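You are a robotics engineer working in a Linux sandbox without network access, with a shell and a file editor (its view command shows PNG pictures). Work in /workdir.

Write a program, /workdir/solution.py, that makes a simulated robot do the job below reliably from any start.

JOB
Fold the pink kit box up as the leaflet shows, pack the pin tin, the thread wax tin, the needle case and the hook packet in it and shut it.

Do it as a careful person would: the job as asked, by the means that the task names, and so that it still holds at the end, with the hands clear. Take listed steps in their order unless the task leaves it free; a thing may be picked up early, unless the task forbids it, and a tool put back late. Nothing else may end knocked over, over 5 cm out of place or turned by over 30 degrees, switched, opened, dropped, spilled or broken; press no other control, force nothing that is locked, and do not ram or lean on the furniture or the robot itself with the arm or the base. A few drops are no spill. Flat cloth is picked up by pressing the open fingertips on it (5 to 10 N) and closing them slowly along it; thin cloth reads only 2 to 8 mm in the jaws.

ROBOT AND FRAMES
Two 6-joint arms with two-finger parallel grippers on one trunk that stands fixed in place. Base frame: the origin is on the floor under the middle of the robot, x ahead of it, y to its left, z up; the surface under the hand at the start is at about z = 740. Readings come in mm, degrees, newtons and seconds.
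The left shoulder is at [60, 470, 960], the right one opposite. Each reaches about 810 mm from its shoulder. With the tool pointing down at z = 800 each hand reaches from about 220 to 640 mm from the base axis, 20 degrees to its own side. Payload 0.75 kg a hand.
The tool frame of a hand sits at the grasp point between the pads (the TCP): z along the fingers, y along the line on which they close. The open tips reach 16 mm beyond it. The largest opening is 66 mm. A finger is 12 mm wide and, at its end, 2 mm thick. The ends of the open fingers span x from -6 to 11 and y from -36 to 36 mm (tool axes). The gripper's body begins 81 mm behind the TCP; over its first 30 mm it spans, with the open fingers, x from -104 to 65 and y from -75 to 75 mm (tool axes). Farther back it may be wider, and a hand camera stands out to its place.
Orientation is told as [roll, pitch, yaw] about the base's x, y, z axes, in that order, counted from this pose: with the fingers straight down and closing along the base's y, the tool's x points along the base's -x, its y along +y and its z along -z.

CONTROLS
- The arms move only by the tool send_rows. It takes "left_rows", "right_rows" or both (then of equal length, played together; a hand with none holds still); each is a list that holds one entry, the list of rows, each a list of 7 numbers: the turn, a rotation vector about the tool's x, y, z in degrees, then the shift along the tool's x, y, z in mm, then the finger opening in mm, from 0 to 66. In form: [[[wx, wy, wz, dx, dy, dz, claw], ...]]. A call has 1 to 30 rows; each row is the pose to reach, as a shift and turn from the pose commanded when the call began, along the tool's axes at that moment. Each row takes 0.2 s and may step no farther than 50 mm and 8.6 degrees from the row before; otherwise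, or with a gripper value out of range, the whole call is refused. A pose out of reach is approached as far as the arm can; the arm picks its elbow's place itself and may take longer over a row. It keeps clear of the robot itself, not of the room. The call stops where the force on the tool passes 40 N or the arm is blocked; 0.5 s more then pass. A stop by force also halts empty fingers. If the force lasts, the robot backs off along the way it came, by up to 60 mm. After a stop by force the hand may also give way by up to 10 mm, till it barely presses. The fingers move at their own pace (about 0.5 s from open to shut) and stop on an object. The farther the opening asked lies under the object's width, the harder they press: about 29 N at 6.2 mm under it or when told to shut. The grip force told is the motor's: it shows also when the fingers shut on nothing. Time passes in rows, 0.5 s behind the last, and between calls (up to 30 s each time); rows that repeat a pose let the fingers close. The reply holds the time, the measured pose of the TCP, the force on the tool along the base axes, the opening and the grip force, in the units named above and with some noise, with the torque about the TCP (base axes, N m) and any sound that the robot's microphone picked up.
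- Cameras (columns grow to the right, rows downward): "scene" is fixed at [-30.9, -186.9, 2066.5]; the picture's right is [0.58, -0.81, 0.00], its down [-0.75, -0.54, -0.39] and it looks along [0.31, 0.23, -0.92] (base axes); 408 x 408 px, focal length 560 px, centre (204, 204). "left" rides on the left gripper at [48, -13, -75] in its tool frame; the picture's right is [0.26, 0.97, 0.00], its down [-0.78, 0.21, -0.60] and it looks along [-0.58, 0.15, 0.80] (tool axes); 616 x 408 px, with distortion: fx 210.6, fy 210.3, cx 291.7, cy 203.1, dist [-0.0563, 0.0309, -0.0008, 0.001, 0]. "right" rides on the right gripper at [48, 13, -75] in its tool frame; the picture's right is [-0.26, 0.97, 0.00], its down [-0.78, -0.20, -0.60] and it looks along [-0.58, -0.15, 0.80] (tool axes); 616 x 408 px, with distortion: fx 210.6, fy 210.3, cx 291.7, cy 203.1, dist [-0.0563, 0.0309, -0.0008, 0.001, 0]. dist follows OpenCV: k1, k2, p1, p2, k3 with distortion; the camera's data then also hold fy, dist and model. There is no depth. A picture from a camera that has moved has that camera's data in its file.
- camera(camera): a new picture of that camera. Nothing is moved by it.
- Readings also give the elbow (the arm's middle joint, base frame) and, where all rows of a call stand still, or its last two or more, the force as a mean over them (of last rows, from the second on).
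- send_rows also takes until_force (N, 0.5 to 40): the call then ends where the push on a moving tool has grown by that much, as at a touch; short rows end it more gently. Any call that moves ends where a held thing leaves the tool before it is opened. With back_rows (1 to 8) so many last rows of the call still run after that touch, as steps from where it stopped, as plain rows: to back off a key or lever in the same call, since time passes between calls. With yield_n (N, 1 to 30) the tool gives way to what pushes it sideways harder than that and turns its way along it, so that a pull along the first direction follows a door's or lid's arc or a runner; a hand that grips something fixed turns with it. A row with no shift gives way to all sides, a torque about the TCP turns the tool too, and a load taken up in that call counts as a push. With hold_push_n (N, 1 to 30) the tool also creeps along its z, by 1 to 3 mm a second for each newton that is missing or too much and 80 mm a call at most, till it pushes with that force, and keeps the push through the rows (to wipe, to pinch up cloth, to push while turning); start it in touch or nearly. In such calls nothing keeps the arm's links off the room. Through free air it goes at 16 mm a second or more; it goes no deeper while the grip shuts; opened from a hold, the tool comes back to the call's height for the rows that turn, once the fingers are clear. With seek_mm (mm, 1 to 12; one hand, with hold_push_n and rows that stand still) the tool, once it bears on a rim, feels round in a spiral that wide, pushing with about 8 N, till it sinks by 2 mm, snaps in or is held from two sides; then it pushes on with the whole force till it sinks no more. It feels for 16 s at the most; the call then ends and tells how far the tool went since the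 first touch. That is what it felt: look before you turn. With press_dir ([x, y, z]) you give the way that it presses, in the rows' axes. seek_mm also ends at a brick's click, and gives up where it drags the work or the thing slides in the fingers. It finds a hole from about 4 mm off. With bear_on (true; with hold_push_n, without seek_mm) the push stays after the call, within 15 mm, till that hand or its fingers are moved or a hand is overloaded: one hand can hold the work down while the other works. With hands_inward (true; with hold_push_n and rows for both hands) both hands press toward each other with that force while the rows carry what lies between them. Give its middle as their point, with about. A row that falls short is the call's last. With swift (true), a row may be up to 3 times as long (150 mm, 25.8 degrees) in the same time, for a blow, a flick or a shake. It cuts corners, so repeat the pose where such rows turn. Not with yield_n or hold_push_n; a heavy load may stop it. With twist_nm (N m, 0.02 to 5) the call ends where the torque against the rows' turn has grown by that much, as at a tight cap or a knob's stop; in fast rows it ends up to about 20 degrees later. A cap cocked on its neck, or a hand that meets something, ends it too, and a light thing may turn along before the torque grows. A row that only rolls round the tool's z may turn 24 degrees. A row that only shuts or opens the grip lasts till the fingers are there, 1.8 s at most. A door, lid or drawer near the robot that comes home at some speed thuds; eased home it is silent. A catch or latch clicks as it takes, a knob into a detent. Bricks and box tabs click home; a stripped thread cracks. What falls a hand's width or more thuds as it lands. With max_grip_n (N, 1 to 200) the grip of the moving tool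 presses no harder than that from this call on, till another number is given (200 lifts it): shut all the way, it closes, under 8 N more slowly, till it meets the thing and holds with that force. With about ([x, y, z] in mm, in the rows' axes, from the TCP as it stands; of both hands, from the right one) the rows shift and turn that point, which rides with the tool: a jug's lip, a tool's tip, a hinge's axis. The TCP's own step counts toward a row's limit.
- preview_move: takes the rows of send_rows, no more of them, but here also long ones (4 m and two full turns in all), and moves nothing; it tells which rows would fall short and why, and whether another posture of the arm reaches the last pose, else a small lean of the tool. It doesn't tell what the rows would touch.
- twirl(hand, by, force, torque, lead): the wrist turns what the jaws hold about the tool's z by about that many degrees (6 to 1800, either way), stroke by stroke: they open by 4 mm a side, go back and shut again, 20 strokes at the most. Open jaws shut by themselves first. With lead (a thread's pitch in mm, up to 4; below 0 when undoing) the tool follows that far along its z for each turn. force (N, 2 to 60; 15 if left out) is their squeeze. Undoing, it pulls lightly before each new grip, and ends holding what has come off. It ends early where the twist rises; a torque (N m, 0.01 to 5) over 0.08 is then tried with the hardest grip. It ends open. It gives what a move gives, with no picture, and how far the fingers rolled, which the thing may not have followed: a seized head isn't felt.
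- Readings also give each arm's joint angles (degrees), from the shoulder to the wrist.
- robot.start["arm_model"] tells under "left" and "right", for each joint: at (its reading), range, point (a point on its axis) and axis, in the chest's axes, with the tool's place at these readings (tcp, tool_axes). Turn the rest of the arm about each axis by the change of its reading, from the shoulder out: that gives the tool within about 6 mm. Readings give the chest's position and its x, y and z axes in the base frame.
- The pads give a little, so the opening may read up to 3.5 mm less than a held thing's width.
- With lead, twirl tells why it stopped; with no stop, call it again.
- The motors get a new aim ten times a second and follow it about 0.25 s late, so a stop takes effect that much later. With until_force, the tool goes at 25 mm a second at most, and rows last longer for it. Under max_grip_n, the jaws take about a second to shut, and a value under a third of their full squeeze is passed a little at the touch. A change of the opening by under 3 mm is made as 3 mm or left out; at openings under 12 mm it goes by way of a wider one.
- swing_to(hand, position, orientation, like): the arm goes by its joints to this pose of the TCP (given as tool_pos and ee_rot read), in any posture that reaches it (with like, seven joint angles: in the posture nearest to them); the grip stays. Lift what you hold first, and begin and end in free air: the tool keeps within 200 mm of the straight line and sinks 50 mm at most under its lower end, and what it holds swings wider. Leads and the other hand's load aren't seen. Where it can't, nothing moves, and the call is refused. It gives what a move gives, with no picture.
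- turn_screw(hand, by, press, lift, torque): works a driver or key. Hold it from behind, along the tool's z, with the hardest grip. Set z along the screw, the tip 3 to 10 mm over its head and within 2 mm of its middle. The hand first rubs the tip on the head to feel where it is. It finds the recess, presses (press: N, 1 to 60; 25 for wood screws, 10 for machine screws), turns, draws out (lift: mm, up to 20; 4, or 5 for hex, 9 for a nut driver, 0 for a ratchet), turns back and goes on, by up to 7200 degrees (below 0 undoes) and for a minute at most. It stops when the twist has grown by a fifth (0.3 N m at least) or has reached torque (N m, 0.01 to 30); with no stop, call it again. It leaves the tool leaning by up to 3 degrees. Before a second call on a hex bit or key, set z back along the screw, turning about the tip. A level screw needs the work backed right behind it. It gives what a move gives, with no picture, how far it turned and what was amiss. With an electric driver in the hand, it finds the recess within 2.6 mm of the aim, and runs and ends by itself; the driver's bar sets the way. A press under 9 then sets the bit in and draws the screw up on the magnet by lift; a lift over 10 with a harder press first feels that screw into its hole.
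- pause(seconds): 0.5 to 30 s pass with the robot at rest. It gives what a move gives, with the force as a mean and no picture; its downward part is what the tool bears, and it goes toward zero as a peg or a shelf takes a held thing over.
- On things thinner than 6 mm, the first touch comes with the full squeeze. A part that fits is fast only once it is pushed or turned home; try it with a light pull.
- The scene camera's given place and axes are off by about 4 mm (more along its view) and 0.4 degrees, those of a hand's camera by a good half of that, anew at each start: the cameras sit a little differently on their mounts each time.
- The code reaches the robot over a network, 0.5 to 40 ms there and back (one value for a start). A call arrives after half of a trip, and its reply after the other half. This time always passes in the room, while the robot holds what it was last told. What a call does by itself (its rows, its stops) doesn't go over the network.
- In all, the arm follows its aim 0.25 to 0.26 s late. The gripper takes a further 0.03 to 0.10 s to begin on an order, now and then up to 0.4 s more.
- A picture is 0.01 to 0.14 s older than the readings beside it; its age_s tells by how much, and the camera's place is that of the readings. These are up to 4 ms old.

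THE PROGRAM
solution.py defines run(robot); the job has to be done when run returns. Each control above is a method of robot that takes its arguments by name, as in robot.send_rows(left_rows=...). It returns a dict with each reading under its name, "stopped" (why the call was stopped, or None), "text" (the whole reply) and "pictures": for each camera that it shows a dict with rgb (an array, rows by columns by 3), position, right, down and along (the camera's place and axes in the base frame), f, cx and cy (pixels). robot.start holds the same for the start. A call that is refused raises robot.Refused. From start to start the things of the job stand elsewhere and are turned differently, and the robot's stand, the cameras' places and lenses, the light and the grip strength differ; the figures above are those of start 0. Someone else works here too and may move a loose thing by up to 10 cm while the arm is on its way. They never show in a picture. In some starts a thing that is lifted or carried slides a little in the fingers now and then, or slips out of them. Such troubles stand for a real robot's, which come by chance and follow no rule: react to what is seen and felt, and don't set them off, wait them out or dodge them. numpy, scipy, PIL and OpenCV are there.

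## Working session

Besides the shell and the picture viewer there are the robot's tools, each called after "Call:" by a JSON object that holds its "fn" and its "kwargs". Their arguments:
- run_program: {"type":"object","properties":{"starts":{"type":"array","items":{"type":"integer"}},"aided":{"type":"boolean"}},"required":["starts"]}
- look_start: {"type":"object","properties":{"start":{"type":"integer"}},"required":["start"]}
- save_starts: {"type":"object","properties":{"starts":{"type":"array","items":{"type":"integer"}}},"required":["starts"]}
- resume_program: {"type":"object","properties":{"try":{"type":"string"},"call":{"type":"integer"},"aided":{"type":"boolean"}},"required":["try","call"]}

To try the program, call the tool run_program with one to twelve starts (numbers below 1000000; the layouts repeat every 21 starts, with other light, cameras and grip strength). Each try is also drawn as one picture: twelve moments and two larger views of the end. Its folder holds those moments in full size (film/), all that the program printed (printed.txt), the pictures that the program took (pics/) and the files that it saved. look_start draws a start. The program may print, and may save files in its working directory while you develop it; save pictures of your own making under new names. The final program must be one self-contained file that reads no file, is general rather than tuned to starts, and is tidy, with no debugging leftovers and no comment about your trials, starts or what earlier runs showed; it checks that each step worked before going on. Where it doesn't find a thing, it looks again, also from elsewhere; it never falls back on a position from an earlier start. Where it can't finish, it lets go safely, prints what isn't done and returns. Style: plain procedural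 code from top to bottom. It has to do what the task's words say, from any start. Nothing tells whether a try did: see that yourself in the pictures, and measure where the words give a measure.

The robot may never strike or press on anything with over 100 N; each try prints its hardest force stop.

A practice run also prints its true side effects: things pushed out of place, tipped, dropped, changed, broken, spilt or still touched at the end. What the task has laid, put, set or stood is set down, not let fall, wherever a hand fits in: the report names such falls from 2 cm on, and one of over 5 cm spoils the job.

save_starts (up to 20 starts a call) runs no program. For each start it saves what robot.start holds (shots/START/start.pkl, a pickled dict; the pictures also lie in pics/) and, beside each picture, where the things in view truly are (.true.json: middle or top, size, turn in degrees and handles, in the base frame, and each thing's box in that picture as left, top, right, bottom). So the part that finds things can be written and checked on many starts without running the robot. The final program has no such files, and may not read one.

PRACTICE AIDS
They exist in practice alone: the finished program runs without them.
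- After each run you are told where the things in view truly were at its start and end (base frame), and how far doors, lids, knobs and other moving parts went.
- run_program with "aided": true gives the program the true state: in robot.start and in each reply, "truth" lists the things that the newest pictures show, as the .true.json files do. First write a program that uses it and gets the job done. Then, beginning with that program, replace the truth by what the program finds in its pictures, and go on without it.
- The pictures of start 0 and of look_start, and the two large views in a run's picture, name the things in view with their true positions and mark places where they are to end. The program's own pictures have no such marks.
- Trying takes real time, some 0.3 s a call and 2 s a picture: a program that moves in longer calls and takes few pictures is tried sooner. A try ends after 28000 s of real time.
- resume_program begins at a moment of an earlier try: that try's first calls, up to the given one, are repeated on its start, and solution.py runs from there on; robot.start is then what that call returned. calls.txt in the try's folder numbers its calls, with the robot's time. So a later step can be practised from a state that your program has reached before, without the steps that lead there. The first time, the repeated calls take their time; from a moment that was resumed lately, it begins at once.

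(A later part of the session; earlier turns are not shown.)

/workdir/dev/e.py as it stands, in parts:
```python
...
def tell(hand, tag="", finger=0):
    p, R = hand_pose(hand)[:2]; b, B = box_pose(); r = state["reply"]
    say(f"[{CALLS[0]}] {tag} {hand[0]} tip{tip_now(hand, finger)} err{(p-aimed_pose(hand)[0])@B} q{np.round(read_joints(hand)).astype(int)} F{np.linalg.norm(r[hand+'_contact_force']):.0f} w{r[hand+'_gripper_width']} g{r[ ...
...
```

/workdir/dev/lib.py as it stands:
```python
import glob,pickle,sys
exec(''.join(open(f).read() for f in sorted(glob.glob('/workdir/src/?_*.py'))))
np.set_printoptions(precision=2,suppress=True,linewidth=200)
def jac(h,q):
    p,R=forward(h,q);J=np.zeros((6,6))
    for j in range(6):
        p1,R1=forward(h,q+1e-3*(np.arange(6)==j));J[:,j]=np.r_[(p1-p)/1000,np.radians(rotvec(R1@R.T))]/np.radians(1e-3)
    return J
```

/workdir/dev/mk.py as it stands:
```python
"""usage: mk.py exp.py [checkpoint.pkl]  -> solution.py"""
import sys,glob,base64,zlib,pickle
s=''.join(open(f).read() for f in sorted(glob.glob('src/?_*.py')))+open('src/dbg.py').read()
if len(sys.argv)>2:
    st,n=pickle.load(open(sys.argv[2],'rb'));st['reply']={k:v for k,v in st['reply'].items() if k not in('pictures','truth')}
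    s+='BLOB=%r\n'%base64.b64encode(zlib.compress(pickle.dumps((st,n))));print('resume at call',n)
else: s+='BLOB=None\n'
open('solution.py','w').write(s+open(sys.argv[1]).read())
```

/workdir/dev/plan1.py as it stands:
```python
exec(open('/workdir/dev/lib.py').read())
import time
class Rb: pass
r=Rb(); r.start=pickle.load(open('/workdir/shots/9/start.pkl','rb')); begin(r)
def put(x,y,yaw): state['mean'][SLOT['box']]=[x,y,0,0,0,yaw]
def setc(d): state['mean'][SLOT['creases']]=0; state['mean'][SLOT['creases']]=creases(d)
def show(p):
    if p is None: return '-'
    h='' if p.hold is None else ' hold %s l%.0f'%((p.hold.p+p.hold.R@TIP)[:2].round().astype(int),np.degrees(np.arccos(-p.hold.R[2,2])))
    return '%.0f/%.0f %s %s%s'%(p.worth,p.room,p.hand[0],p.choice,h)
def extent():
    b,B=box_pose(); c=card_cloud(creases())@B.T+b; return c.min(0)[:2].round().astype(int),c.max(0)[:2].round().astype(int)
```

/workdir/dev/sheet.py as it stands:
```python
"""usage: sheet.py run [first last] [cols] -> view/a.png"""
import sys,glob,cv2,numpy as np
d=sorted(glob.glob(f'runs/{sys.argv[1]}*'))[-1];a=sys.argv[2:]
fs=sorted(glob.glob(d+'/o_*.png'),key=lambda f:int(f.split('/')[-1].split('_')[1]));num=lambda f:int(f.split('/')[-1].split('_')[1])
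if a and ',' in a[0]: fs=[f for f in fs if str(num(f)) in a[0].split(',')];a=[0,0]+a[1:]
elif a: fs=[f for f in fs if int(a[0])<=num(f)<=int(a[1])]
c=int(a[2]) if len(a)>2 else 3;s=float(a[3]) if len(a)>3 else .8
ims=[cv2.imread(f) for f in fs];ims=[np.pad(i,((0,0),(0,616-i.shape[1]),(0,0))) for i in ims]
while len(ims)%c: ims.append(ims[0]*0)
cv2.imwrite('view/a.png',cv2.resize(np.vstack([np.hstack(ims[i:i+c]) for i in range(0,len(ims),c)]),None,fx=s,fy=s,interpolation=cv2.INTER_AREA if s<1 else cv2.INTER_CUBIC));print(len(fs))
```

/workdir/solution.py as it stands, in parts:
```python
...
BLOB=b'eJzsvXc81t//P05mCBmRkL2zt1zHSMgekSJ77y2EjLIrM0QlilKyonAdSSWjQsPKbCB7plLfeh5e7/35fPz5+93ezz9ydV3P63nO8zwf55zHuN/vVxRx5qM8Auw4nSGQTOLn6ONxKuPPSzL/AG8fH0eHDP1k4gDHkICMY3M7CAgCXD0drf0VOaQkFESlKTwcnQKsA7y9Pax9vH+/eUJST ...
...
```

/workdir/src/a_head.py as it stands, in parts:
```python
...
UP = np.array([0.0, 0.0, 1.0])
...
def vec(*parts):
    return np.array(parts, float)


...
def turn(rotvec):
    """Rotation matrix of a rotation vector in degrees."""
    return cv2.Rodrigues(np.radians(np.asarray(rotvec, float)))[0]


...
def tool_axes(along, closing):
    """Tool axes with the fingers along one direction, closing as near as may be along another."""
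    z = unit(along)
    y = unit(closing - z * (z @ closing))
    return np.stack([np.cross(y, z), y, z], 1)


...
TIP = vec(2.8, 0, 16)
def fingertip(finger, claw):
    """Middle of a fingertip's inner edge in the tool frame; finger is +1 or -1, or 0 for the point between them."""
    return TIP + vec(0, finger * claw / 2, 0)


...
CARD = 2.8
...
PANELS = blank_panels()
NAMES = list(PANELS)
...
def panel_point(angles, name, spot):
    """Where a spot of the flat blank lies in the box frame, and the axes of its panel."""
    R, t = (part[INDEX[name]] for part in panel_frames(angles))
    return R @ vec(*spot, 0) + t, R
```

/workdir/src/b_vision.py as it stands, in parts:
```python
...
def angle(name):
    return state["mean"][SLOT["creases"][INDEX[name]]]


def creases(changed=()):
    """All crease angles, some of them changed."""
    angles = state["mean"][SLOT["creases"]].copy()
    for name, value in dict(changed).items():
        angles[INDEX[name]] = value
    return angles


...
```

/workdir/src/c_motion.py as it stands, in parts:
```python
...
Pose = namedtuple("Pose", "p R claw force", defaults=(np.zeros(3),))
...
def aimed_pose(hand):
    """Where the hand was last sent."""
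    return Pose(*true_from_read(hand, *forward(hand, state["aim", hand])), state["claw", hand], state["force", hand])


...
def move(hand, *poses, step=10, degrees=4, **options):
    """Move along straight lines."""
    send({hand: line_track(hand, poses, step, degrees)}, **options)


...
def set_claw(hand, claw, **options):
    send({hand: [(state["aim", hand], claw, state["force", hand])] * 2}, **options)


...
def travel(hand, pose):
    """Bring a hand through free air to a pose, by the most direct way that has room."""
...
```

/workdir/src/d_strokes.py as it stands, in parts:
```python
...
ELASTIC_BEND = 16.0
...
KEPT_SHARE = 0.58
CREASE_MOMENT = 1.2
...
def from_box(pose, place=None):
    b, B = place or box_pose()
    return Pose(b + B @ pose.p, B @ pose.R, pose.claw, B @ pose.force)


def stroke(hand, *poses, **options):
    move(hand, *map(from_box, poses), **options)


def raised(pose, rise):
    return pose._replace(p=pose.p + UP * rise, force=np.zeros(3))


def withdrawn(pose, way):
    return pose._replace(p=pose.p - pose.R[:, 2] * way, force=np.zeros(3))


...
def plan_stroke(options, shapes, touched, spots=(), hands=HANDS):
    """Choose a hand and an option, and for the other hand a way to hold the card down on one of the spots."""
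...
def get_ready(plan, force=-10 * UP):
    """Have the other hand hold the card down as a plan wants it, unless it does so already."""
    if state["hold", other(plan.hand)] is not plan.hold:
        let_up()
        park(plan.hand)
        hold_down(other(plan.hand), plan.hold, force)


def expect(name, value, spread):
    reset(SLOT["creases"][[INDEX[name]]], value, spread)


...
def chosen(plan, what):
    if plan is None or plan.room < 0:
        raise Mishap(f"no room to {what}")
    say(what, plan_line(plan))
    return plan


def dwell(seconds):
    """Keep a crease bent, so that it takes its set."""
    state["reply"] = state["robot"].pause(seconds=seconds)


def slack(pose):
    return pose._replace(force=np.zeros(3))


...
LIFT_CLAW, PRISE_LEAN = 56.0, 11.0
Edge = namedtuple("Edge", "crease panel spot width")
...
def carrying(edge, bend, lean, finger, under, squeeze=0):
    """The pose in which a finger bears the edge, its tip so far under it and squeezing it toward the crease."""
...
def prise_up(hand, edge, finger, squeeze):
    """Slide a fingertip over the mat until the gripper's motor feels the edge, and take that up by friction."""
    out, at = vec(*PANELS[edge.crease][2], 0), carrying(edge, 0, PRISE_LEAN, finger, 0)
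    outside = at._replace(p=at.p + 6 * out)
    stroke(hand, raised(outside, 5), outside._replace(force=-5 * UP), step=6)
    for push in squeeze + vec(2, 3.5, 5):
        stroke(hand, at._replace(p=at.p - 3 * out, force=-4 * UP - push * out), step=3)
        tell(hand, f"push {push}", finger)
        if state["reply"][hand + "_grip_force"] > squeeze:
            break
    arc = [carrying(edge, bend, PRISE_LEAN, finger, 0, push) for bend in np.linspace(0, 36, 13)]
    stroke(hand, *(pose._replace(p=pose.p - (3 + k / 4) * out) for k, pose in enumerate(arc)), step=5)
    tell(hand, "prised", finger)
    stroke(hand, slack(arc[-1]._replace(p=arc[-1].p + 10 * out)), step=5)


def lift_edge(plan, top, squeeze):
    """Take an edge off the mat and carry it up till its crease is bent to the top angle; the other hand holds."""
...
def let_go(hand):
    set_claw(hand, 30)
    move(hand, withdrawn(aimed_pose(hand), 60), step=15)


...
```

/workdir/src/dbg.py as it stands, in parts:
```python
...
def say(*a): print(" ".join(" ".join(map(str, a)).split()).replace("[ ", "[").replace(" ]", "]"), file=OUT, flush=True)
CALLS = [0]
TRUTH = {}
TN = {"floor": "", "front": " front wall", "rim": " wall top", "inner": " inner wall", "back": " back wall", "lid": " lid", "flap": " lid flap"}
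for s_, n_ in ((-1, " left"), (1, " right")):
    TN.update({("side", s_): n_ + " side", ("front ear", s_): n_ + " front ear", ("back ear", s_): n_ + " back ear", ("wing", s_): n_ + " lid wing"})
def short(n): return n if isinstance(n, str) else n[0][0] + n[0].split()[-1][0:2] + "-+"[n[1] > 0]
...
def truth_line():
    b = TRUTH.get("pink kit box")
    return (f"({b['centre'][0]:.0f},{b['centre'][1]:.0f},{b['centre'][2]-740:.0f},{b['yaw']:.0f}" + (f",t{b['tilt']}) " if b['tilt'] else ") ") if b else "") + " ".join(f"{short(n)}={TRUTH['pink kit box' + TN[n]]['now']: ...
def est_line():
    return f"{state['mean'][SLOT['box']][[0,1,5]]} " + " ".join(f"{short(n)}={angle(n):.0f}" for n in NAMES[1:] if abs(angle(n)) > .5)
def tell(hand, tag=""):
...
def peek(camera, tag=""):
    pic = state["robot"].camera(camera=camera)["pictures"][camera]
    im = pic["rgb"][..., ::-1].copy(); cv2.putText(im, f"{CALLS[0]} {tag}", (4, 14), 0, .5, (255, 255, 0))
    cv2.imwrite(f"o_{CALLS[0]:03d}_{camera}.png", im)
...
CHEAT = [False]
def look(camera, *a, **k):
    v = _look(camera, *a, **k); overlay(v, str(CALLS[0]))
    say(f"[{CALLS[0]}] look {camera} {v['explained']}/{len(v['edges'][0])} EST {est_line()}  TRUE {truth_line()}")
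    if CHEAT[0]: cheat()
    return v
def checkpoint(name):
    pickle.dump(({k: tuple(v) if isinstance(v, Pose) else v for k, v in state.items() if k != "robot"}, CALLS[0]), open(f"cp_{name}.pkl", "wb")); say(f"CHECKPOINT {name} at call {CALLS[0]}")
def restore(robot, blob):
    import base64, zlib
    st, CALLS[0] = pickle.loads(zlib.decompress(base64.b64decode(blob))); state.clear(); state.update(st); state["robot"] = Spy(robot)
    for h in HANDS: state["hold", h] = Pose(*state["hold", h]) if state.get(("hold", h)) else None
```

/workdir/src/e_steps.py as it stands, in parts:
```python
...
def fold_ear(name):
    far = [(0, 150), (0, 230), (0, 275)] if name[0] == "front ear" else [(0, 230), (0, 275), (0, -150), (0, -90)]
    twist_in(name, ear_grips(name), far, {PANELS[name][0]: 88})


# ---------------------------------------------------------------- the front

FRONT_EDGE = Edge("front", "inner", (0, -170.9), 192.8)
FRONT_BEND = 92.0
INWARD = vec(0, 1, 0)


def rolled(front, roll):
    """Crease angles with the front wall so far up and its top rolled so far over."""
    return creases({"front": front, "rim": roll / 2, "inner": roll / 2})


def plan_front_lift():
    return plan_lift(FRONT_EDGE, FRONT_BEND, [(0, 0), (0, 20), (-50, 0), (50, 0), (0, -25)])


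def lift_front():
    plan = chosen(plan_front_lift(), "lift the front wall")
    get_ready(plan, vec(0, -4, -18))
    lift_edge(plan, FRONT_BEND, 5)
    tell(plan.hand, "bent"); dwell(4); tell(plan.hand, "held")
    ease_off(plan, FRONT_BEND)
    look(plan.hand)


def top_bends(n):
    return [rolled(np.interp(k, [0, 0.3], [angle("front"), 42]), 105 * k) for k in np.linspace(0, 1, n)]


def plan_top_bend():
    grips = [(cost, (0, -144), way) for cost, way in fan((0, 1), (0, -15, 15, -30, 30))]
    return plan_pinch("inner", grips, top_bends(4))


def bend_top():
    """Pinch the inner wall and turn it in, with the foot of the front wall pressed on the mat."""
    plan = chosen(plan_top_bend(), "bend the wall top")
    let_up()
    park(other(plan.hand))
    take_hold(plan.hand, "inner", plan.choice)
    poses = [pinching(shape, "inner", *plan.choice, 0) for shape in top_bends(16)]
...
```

View /workdir/view/a.png

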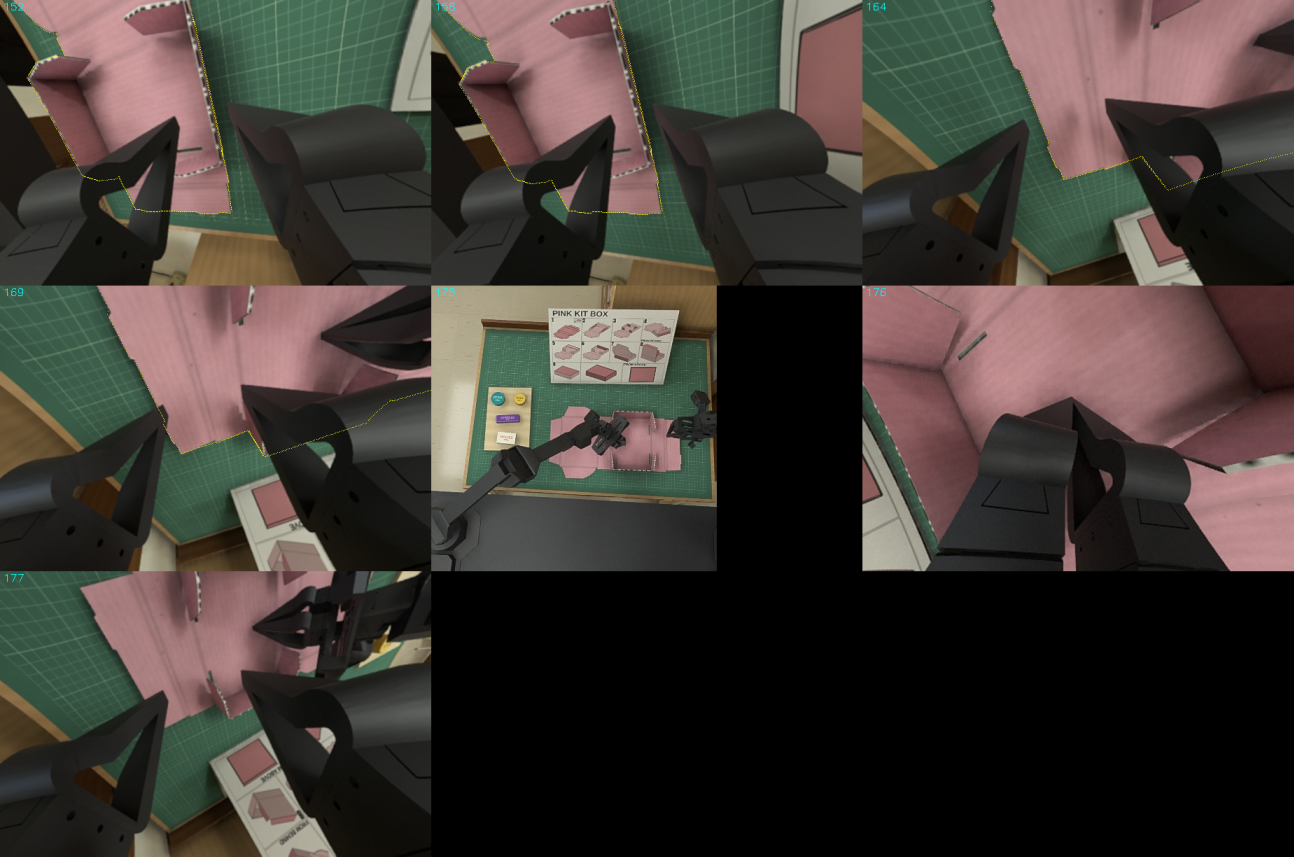

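```bash
cd /workdir; python3 - <<'EOF'
p='src/e_steps.py'; s=open(p).read()
s=s[:s.index('# ---------------------------------------------------------------- the front')]
s+='''# ---------------------------------------------------------------- the front
# A fingertip on the inner wall steers both the front wall and the roll of its top, as long as the two
# stand near square to each other; the other finger backs the front wall while the roll is closed.

FRONT_EDGE = Edge("rim", "inner", (0, -170.9), 189.0)
INWARD = vec(0, 1, 0)
FIRST_ROLL, SET_ROLL = 75.0, 105.0


def rolled(front, roll):
    """Crease angles with the front wall so far up and its top rolled so far over."""
    rim = min(0.87 * roll, 90)
    return creases({"front": front, "rim": rim, "inner": roll - rim})


def steering(front, roll, R, finger, claw, moments, clear=0):
    """The pose in which a fingertip on the inner wall bends the front wall and its top with these moments."""
    shape = rolled(front, roll)
    point, F = panel_point(shape, "inner", (0, -157))
    tip = point - F[:, 2] * (CARD / 2 + clear)
    arms = [tip - panel_point(shape, name, PANELS[name][1])[0] for name in ("front", "rim")]
    force = np.linalg.solve([(arm[2], -arm[1]) for arm in arms], CREASE_MOMENT * FRONT_EDGE.width * vec(*moments))
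    return Pose(tip - R @ fingertip(finger, claw), R, claw, vec(0, *force))


def raising(front, roll, lean, finger):
    R = turn([lean, 0, 0]) @ tool_axes(-UP, -finger * INWARD)
    return steering(front, roll, R, finger, np.interp(front, [30, 70], [LIFT_CLAW, 14]),
                    (np.interp(front, [0, ELASTIC_BEND, 45], [0.6, 1, 0.6]), 0.6))


def plan_front_lift():
    stages = [(0, FIRST_ROLL), (45, FIRST_ROLL), (90, SET_ROLL)]
    options = [(abs(lean - 25) / 4, (FRONT_EDGE, lean, finger),
                [carrying(FRONT_EDGE, 0, PRISE_LEAN, finger, 0)] + [raising(*stage, lean, finger) for stage in stages])
               for lean in (20, 25) for finger in (-1, 1)]
    return plan_stroke(options, [creases()] + [rolled(*stage) for stage in stages], ["front", "rim", "inner"],
                       [(0, 0), (0, 20), (-50, 10), (50, 10), (0, 35)])


def lift_front():
    plan = chosen(plan_front_lift(), "lift the front wall")
    get_ready(plan, vec(0, -4, -18))
    lift_edge(plan, FIRST_ROLL - 12, 6)
    tell(plan.hand, "rim")
    up = [(front, FIRST_ROLL) for front in np.linspace(0, 90, 13)] + [(90, roll) for roll in np.linspace(FIRST_ROLL, SET_ROLL, 5)]
    for k in range(0, 18, 3):
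        stroke(plan.hand, *(raising(*stage, *plan.choice[1:]) for stage in up[k:k + 3])); tell(plan.hand, f"{up[k + 2]}")
    dwell(4); tell(plan.hand, "held"); peek(plan.hand)
    way = [slack(raising(*(k * vec(90, SET_ROLL)), *plan.choice[1:])) for k in np.linspace(1, KEPT_SHARE - 0.1, 7)]
    stroke(plan.hand, *way, withdrawn(way[-1], 40), step=20)
    for name, value in zip(("front", "rim", "inner"), KEPT_SHARE * vec(90, SET_ROLL - 10, 0)):
        expect(name, value, 8)
    tell(plan.hand, "free")
    look(plan.hand)


def forking(front, roll, finger, tilt, clear=0):
    """One fingertip on the inner wall, the other finger behind the front wall as soon as that stands."""
    lean = np.interp(roll, [110, 160], [14, 0])
    R = turn([lean, 0, 0]) @ turn([0, tilt, 0]) @ tool_axes(-UP, finger * INWARD)
    tip = steering(front, roll, R, 0, 0, (0, 0), clear).p + R @ TIP
    claw = min(56, (tip[1] + 73) / np.cos(np.radians(lean))) if front >= 90 else np.interp(front, [70, 90], [56, 46])
    pose = steering(front, roll, R, finger, claw, [np.interp(front, [50, 90], [0, 0.6])] * 2, clear)
    return pose if front < 90 else pose._replace(force=-4 * UP)


def fork_stages(n):
    start = angle("rim") + angle("inner")
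    return [(np.interp(k, [0, 0.45], [angle("front"), 90]), np.interp(k, [0, 0.45, 1], [start, SET_ROLL, 180]))
            for k in np.linspace(0, 1, n)]


def plan_fork(spots):
    stages = fork_stages(5)
    options = [(abs(tilt) / 4, (finger, tilt), [forking(*stage, finger, tilt) for stage in stages])
               for finger in (-1, 1) for tilt in (0, -12, 12, -24, 24)]
    return plan_stroke(options, [rolled(*stage) for stage in stages], NAMES, spots)
'''
open(p,'w').write(s)
EOF
cat > /tmp/t.py <<'EOF'
exec(open('/workdir/dev/plan1.py').read())
def sh(p): return '-' if p is None else '%.0f%s'%(p.worth,p.hand[0])
base={(n,s):81 for n in ("side","front ear","back ear") for s in (-1,1)}
for place in ((360,-195,2),(360,-150,0),(385,-115,0),(400,-100,0),(400,-100,20),(350,-15,184),(380,-60,180),(400,-20,160)):
    put(*place); setc(base); a=plan_front_lift(); e=extent()
    setc({**base,"front":50,"rim":55,"inner":3}); c=plan_fork([(0,20),(0,0),(0,35)]); d=plan_fork([(0,200),(0,270)])
    print(place,e,'lift',sh(a),show(a)[-22:],'fork',sh(c),sh(d))
for st in ((0,75),(16,75),(45,75),(90,75),(90,105)): p=raising(*st,25,1); print(st,p.p+p.R@fingertip(1,p.claw),p.force)
print(carrying(FRONT_EDGE,63,25,1,11))
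EOF
python3 /tmp/t.py
cat dev/common.py > dev/e.py; cat >> dev/e.py <<'EOF'
def run(robot):
    restore(robot, BLOB); CHEAT[0] = True
    try:
        lift_front(); checkpoint("lift")
        plan = chosen(plan_fork([(0, 20), (0, 35), (0, 200), (0, 270)]), "roll"); h = plan.hand
        get_ready(plan)
        travel(h, from_box(raised(forking(*fork_stages(2)[0], *plan.choice, 15), 25))); look(h); checkpoint("prefork")
        stages = fork_stages(21)
        stroke(h, forking(*stages[0], *plan.choice, 10))
        for k in range(0, 21, 3):
            stroke(h, *(forking(*st, *plan.choice) for st in stages[k:k + 3]), step=6); tell(h, f"{np.round(stages[min(k + 2, 20)])}")
            if k % 6 == 0: peek(h)
        set_claw(h, 0); tell(h, "shut"); peek(h)
        move(h, aimed_pose(h)._replace(force=-15 * UP)); tell(h, "pressed")
        move(h, slack(aimed_pose(h))); let_go(h); tell(h, "free"); peek(h)
    except Mishap as e:
        say("MISHAP", e); peek("scene"); peek("left"); peek("right")
EOF
python3 dev/mk.py dev/e.py runs/029_start9/cp_m3.pkl
```

```text
(360, -195, 2) (array([ 220, -371]), array([486, 100])) lift 10r , -1) hold [ 0 20] l45 fork 9r 25r
(360, -150, 0) (array([ 228, -324]), array([492, 142])) lift 18r , -1) hold [ 0 20] l35 fork 20r 25r
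(385, -115, 0) (array([ 253, -289]), array([517, 177])) lift 19r , -1) hold [ 0 35] l35 fork 20r 25r
(400, -100, 0) (array([ 268, -274]), array([532, 192])) lift 19r , -1) hold [ 0 35] l35 fork 20r 25r
(400, -100, 20) (array([ 198, -291]), array([543, 200])) lift 21r , -1) hold [ 0 20] l35 fork 14r 25r
(350, -15, 184) (array([ 230, -312]), array([498, 163])) lift 21l , -1) hold [ 0 20] l35 fork 20l 25l
(380, -60, 180) (array([ 248, -352]), array([512, 114])) lift 22l , -1) hold [ 0 20] l35 fork 15l 22l
(400, -20, 160) (array([ 198, -320]), array([544, 171])) lift 21l 5, 1) hold [ 0 20] l35 fork 16l 22l
(0, 75) [   0.   -131.78   36.68] [ 0.    3.86 -0.  ]
(16, 75) [   0.   -119.72   51.9 ] [0.   3.61 0.93]
(45, 75) [  0.   -89.21  68.9 ] [ 0.    2.73 -2.73]
(90, 75) [  0.   -36.32  61.58] [ 0.   -0.   -3.86]
(90, 105) [  0.   -34.98  42.93] [ 0.    0.   -3.72]
Pose(p=array([ -2.8 , -64.24,  99.62]), R=array([[ 1.  ,  0.  ,  0.  ],
       [ 0.  , -0.91,  0.42],
       [ 0.  , -0.42, -0.91]]), claw=np.float64(56.0), force=array([ 0.  ,  1.89, -1.16]))
resume at call 158
```

Call:
{"fn": "resume_program", "kwargs": {"try": "029_start9", "call": 158, "aided": true}}

```text
start 9: the program ran to its end; ended at 372 s after 25 calls; force stops 0; side effects: kitbox is still touched; picture: runs/030_start9/film.png
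truly, at the start (base frame, mm): pink kit box middle [448.0, -71.0, 741.0], turned 0.0 degrees; pin tin middle [528.0, 374.0, 757.0], turned -88.0 degrees; pink kit box inside top [448.0, -69.0, 743.0], turned 0.0 degrees; thread wax tin middle [532.0, 294.0, 757.0], turned -88.0 degrees; needle case middle [455.0, 331.0, 757.0], turned -84.0 degrees; hook packet middle [382.0, 328.0, 757.0], turned -93.0 degrees; notions board middle [460.0, 331.0, 744.0], turned -88.0 degrees; pink kit box left side middle [328.0, -71.0, 741.0], turned to 0.0 degrees (shut 90.0, open 0.0); pink kit box left back ear middle [328.0, 25.0, 741.0], turned to 0.0 degrees (shut 90.0, open 0.0); pink kit box lid flap middle [449.0, 201.0, 741.0], turned to 0.0 degrees (shut 90.0, open 0.0); pink kit box left lid wing middle [339.0, 119.0, 741.0], turned to 0.0 degrees (shut 90.0, open 0.0); pink kit box left front ear middle [328.0, -168.0, 741.0], turned to -0.0 degrees (shut 90.0, open 0.0); pink kit box back wall middle [449.0, 25.0, 741.0], turned to -0.0 degrees (shut 90.0, open 0.0); pink kit box lid middle [449.0, 115.0, 741.0], turned to 0.0 degrees (shut 90.0, open 0.0); pink kit box front wall middle [448.0, -167.0, 741.0], turned to -0.0 degrees (shut 90.0, open 0.0); pink kit box wall top middle [448.0, -194.0, 741.0], turned to -0.0 degrees (shut 90.0, open 0.0)
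truly, at the end (base frame, mm): pink kit box middle [393.0, -118.0, 741.0], turned 1.0 degrees; pin tin middle [528.0, 374.0, 757.0], turned -88.0 degrees; pink kit box inside top [393.0, -117.0, 743.0], turned 1.0 degrees; thread wax tin middle [532.0, 294.0, 757.0], turned -88.0 degrees; needle case middle [455.0, 331.0, 757.0], turned -84.0 degrees; hook packet middle [382.0, 328.0, 757.0], turned -93.0 degrees; pink kit box back wall middle [391.0, -23.0, 742.0], turned to 0.0 degrees (shut 90.0, open 0.0); pink kit box left back ear middle [318.0, -48.0, 769.0], turned to 81.7 degrees (shut 90.0, open 0.0); pink kit box right back ear middle [467.0, -44.0, 770.0], turned to 81.5 degrees (shut 90.0, open 0.0); pink kit box left side middle [293.0, -121.0, 765.0], turned to 80.9 degrees (shut 90.0, open 0.0); pink kit box right side middle [495.0, -116.0, 765.0], turned to 78.8 degrees (shut 90.0, open 0.0); pink kit box left front ear middle [323.0, -192.0, 770.0], turned to 81.9 degrees (shut 90.0, open 0.0); pink kit box right front ear middle [468.0, -189.0, 771.0], turned to 81.4 degrees (shut 90.0, open 0.0); pink kit box inner wall middle [397.0, -268.0, 748.0], turned to 14.2 degrees (shut 90.0, open 0.0); pink kit box front wall middle [396.0, -214.0, 741.0], turned to -0.0 degrees (shut 90.0, open 0.0); pink kit box wall top middle [396.0, -241.0, 742.0], turned to 0.9 degrees (shut 90.0, open 0.0)
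truly, parts that move: pink kit box left side turns from 90 (shut) to 0 (open) degrees: 0 at the start, 0 to 81 on the way, 80.9 at the end; pink kit box left back ear turns from 90 (shut) to 0 (open) degrees: 0 at the start, 0 to 81.8 on the way, 81.7 at the end; pink kit box lid flap turns from 90 (shut) to 0 (open) degrees: 0 at the start, 0 to 0.2 on the way, 0.2 at the end; pink kit box left lid wing turns from 90 (shut) to 0 (open) degrees: 0 at the start, 0 to 0.3 on the way, 0.3 at the end; pink kit box left front ear turns from 90 (shut) to 0 (open) degrees: -0 at the start, -0 to 82 on the way, 81.9 at the end; pink kit box back wall turns from 90 (shut) to 0 (open) degrees: -0 at the start, -1.1 to 0.2 on the way, 0 at the end; pink kit box lid turns from 90 (shut) to 0 (open) degrees: 0 at the start, 0 to 0 on the way, -0 at the end; pink kit box front wall turns from 90 (shut) to 0 (open) degrees: -0 at the start, -0 to 0.3 on the way, -0 at the end
```

```bash
cd /workdir; cat runs/030_start9/dbg.txt | sed 's/ssi-=81 fea-=82 bea-=82 ssi+=79 fea+=81 bea+=8.//g'; python3 dev/sheet.py 030 95 999 3 0.7
```

```text
lift the front wall PLAN 19/22 r (Edge(crease='rim', panel='inner', spot=(0, -170.9), width=189.0), 25, -1) hold [0 20] l35
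[164] look right 381/412 EST [382.7 -122.1 0.2] lid=1  TRUE (393,-120,1,1) 
[166] push 8.0 r tip[-3.4 -170.4 -1.3] err[-2.5 -2. -1.6] q[27 27 117 18 29 12] F29 w57.1 g7.2 (393,-120,1,1) 
[167] prised r tip[-2. -147.5 40.1] err[-1.7 2.2 2.5] q[30 22 115 15 35 18] F14 w56.0 g4.2 (393,-118,1,1) rim=14 inner=45 
[169] look right 367/412 EST [385.2 -121.3 0.6] rim=13 lid=1  TRUE (393,-118,1,1) rim=2 inner=19 
[170] rim r tip[-4.1 -92.1 38.8] err[-3.9 5.9 -1.] q[27 23 116 40 33 -7] F8 w54.9 g0.1 (393,-118,1,1) rim=1 inner=14 
[171] (15.0, 75.0) r tip[-4.1 -89.1 50.2] err[-3.9 6. 0.] q[28 21 116 38 35 -3] F7 w54.9 g0.0 (393,-118,1,1) rim=1 inner=14 
[172] (37.5, 75.0) r tip[-4.7 -71.1 63.5] err[-4.5 5. -1.5] q[30 21 113 36 36 2] F8 w47.9 g0.1 (393,-118,1,1) rim=1 inner=14 
[173] (60.0, 75.0) r tip[-4.6 -57.5 65.9] err[-4.3 2.6 -4.2] q[32 22 112 35 36 4] F11 w24.9 g0.1 (393,-118,1,1) rim=1 inner=14 
[174] (82.5, 75.0) r tip[-4.7 -38.4 59.4] err[-4.5 -0.1 -5.3] q[35 25 109 34 35 7] F10 w14.0 g0.2 (393,-118,1,1) rim=1 inner=14 
[175] (90, 82.5) r tip[-3.7 -28.8 50.2] err[-3.5 0.2 -5.8] q[36 27 108 34 33 8] F10 w14.0 g0.1 (393,-118,1,1) rim=1 inner=14 
[176] (90, 105.0) r tip[-5.2 -28.3 37.1] err[-5. 0.6 -4.8] q[36 28 108 36 32 6] F5 w14.0 g0.1 (393,-118,1,1) rim=1 inner=14 
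[177] held r tip[-6.1 -29.1 36.] err[-5.8 -0.2 -6.] q[36 28 108 36 32 6] F4 w14.0 g0.1 (393,-118,1,1) rim=1 inner=14 
[179] free r tip[-2.4 -103.2 105.] err[-2.2 1.1 -1.9] q[26 14 114 32 43 3] F7 w42.0 g0.1 (393,-118,1,1) rim=1 inner=14 
MISHAP the box is not where it was expected
6
```

View /workdir/view/a.png

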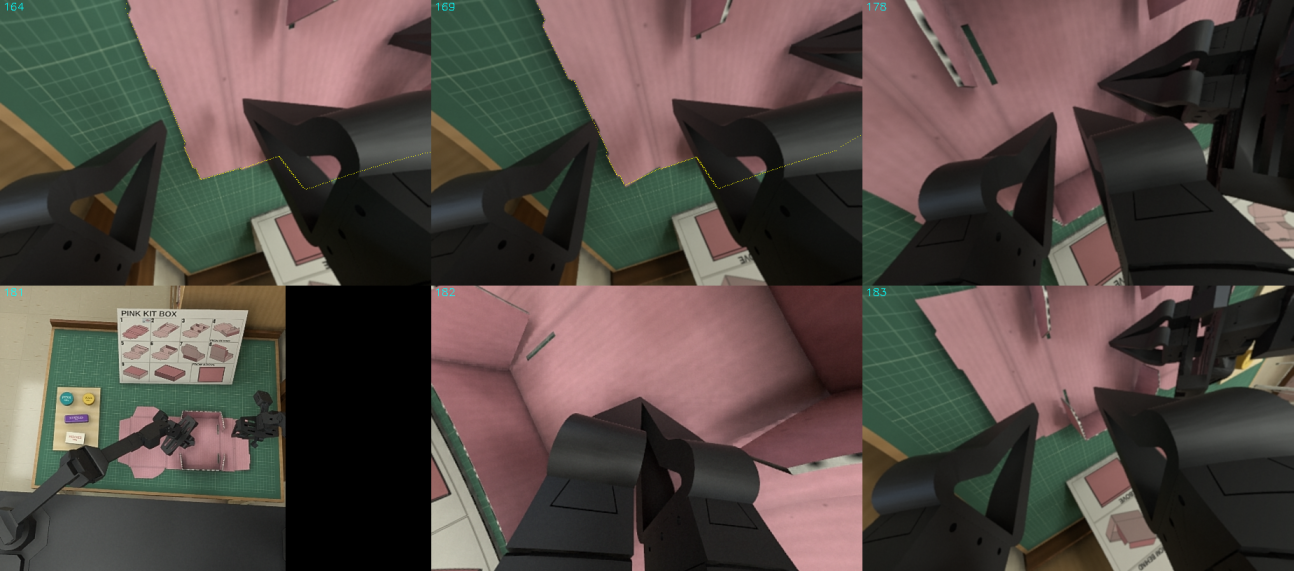

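```bash
cd /workdir; python3 - <<'EOF'
p='src/d_strokes.py'; s=open(p).read()
s=s.replace('''    stroke(hand, slack(arc[-1]._replace(p=arc[-1].p + 10 * out)), step=5)
''','''    stroke(hand, *(slack(pose._replace(p=pose.p + 4 * out)) for pose in arc[:5:-3]), raised(outside._replace(p=at.p + 12 * out), 18))
''')
open(p,'w').write(s)
p='dev/common.py'; s=open(p).read()
open(p,'w').write(s)
p='src/dbg.py'; s=open(p).read()
s=s.replace('''for n in NAMES[1:] if "pink kit box" + TN[n] in TRUTH and abs(TRUTH['pink kit box' + TN[n]]['now']) > .5)''','''for n in NAMES[1:] if n not in QUIET and "pink kit box" + TN[n] in TRUTH and abs(TRUTH['pink kit box' + TN[n]]['now']) > .5)''')
s=s.replace('''for n in NAMES[1:] if abs(angle(n)) > .5)''','''for n in NAMES[1:] if n not in QUIET and abs(angle(n)) > .5)''')
s=s.replace("TRUTH = {}\n","TRUTH = {}\nQUIET = []\n")
open(p,'w').write(s)
p='dev/e.py'; s=open(p).read()
s=s.replace("CHEAT[0] = True\n",'CHEAT[0] = True; QUIET.extend([("back ear", -1), ("back ear", 1)])\n')
open(p,'w').write(s)
EOF
python3 dev/mk.py dev/e.py runs/029_start9/cp_m3.pkl
```

```text
resume at call 158
```

Call:
{"fn": "resume_program", "kwargs": {"try": "029_start9", "call": 158, "aided": true}}

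```text
start 9: the program ran to its end; ended at 366 s after 21 calls; force stops 1, the hardest at 40 N; side effects: kitbox is still touched; kitbox inner is still touched; picture: runs/031_start9/film.png
truly, at the start (base frame, mm): pink kit box middle [448.0, -71.0, 741.0], turned 0.0 degrees; pin tin middle [528.0, 374.0, 757.0], turned -88.0 degrees; pink kit box inside top [448.0, -69.0, 743.0], turned 0.0 degrees; thread wax tin middle [532.0, 294.0, 757.0], turned -88.0 degrees; needle case middle [455.0, 331.0, 757.0], turned -84.0 degrees; hook packet middle [382.0, 328.0, 757.0], turned -93.0 degrees; notions board middle [460.0, 331.0, 744.0], turned -88.0 degrees; pink kit box left side middle [328.0, -71.0, 741.0], turned to 0.0 degrees (shut 90.0, open 0.0); pink kit box left back ear middle [328.0, 25.0, 741.0], turned to 0.0 degrees (shut 90.0, open 0.0); pink kit box lid flap middle [449.0, 201.0, 741.0], turned to 0.0 degrees (shut 90.0, open 0.0); pink kit box left lid wing middle [339.0, 119.0, 741.0], turned to 0.0 degrees (shut 90.0, open 0.0); pink kit box left front ear middle [328.0, -168.0, 741.0], turned to -0.0 degrees (shut 90.0, open 0.0); pink kit box back wall middle [449.0, 25.0, 741.0], turned to -0.0 degrees (shut 90.0, open 0.0); pink kit box lid middle [449.0, 115.0, 741.0], turned to 0.0 degrees (shut 90.0, open 0.0); pink kit box front wall middle [448.0, -167.0, 741.0], turned to -0.0 degrees (shut 90.0, open 0.0); pink kit box wall top middle [448.0, -194.0, 741.0], turned to -0.0 degrees (shut 90.0, open 0.0)
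truly, at the end (base frame, mm): pink kit box middle [394.0, -118.0, 741.0], turned 1.0 degrees; pin tin middle [528.0, 374.0, 757.0], turned -88.0 degrees; pink kit box inside top [394.0, -116.0, 743.0], turned 1.0 degrees; thread wax tin middle [532.0, 294.0, 757.0], turned -88.0 degrees; needle case middle [455.0, 331.0, 757.0], turned -84.0 degrees; hook packet middle [382.0, 328.0, 757.0], turned -93.0 degrees; pink kit box inner wall middle [395.0, -158.0, 799.0], turned to 57.0 degrees (shut 90.0, open 0.0); pink kit box wall top middle [395.0, -183.0, 792.0], turned to 19.0 degrees (shut 90.0, open 0.0); pink kit box front wall middle [395.0, -187.0, 766.0], turned to 96.3 degrees (shut 90.0, open 0.0); pink kit box back wall middle [391.0, -22.0, 741.0], turned to 0.0 degrees (shut 90.0, open 0.0); pink kit box left back ear middle [315.0, -48.0, 772.0], turned to 81.7 degrees (shut 90.0, open 0.0); pink kit box right back ear middle [469.0, -44.0, 772.0], turned to 81.5 degrees (shut 90.0, open 0.0); pink kit box left front ear middle [318.0, -175.0, 772.0], turned to 115.3 degrees (shut 90.0, open 0.0); pink kit box right front ear middle [473.0, -169.0, 771.0], turned to 120.6 degrees (shut 90.0, open 0.0); pink kit box left side middle [291.0, -120.0, 765.0], turned to 75.0 degrees (shut 90.0, open 0.0); pink kit box right side middle [496.0, -116.0, 765.0], turned to 75.0 degrees (shut 90.0, open 0.0)
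truly, parts that move: pink kit box left side turns from 90 (shut) to 0 (open) degrees: 0 at the start, 0 to 80.9 on the way, 75 at the end; pink kit box left back ear turns from 90 (shut) to 0 (open) degrees: 0 at the start, 0 to 81.7 on the way, 81.7 at the end; pink kit box lid flap turns from 90 (shut) to 0 (open) degrees: 0 at the start, 0 to 0.2 on the way, 0.2 at the end; pink kit box left lid wing turns from 90 (shut) to 0 (open) degrees: 0 at the start, 0 to 0.3 on the way, 0.3 at the end; pink kit box left front ear turns from 90 (shut) to 0 (open) degrees: -0 at the start, -0 to 126.8 on the way, 115.3 at the end; pink kit box back wall turns from 90 (shut) to 0 (open) degrees: -0 at the start, -0 to -0 on the way, 0 at the end; pink kit box lid turns from 90 (shut) to 0 (open) degrees: 0 at the start, 0 to 0 on the way, -0 at the end; pink kit box front wall turns from 90 (shut) to 0 (open) degrees: -0 at the start, -0 to 97.7 on the way, 96.3 at the end
```

```bash
cd /workdir; cat runs/031_start9/dbg.txt; python3 dev/sheet.py 031 95 999 3 0.7
```

```text
lift the front wall PLAN 19/22 r (Edge(crease='rim', panel='inner', spot=(0, -170.9), width=189.0), 25, -1) hold [0 20] l35
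[164] look right 391/416 EST [382.6 -122. 0.3] lid=1 ssi-=81 fea-=82 ssi+=79 fea+=81 TRUE (393,-120,1,1) ssi-=81 fea-=82 ssi+=79 fea+=81
[166] push 8.0 r tip[-3.1 -170.2 -1.5] err[-2.4 -1.8 -2.] q[28 27 117 18 29 12] F29 w57.1 g7.9 (393,-119,1,1) ssi-=81 fea-=82 ssi+=79 fea+=81
[167] prised r tip[-2.4 -146.8 40.5] err[-2.1 2.7 2.7] q[31 22 114 15 35 18] F14 w56.0 g3.6 (393,-118,1,1) rim=13 inner=48 ssi-=81 fea-=82 ssi+=79 fea+=81
[169] look right 313/354 EST [384.8 -120.8 0.5] rim=14 lid=1 ssi-=81 fea-=82 ssi+=79 fea+=81 TRUE (393,-118,1,1) inner=21 ssi-=81 fea-=82 ssi+=79 fea+=81
[170] rim r tip[-4.9 -96.6 35.7] err[-4.5 0.3 -4.1] q[27 23 117 39 33 -6] F14 w55.7 g3.1 (393,-118,1,1) front=14 rim=16 inner=66 ssi-=81 fea-=82 ssi+=79 fea+=81
[171] (15.0, 75.0) r tip[-4.8 -93.1 47.4] err[-4.5 2.1 -2.8] q[27 21 116 38 35 -3] F9 w55.4 g1.3 (393,-118,1,1) front=27 rim=12 inner=56 ssi-=81 fea-=82 ssi+=79 fea+=81
[172] (37.5, 75.0) r tip[-5. -74.7 61.1] err[-4.7 1.4 -3.9] q[30 21 113 35 36 2] F9 w48.7 g1.2 (393,-118,1,1) front=49 rim=12 inner=56 ssi-=81 fea-=82 ssi+=79 fea+=81
[173] (60.0, 75.0) r tip[-5. -58.5 67.6] err[-4.7 1.6 -2.6] q[32 22 112 35 36 4] F13 w24.4 g0.5 (393,-118,1,1) front=74 rim=10 inner=54 ssi-=80 fea-=86 ssi+=78 fea+=85
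[174] (82.5, 75.0) r tip[-4.9 -34.7 68.1] err[-4.8 3.4 5.] q[35 23 109 35 35 8] F26 w21.6 g26.3 (393,-118,1,1) front=98 rim=9 inner=36 ssi-=74 fea-=127 ssi+=76 fea+=134
[175] (90, 82.5) r tip[-4.3 -27.7 60.] err[-4.2 1.2 3.9] q[36 25 108 34 34 8] F27 w13.7 g0.4 (393,-118,1,1) front=97 rim=15 inner=58 ssi-=74 fea-=113 ssi+=76 fea+=124
[176] stopped in row 3 (right hand): the force on the tool passed its limit at 40 N (the readings are from after the stop); the commanded pose is now the measured one
MISHAP stopped in row 3 (right hand): the force on the tool passed its limit at 40 N (the readings are from after the stop); the commanded pose is now the measured one
5
```

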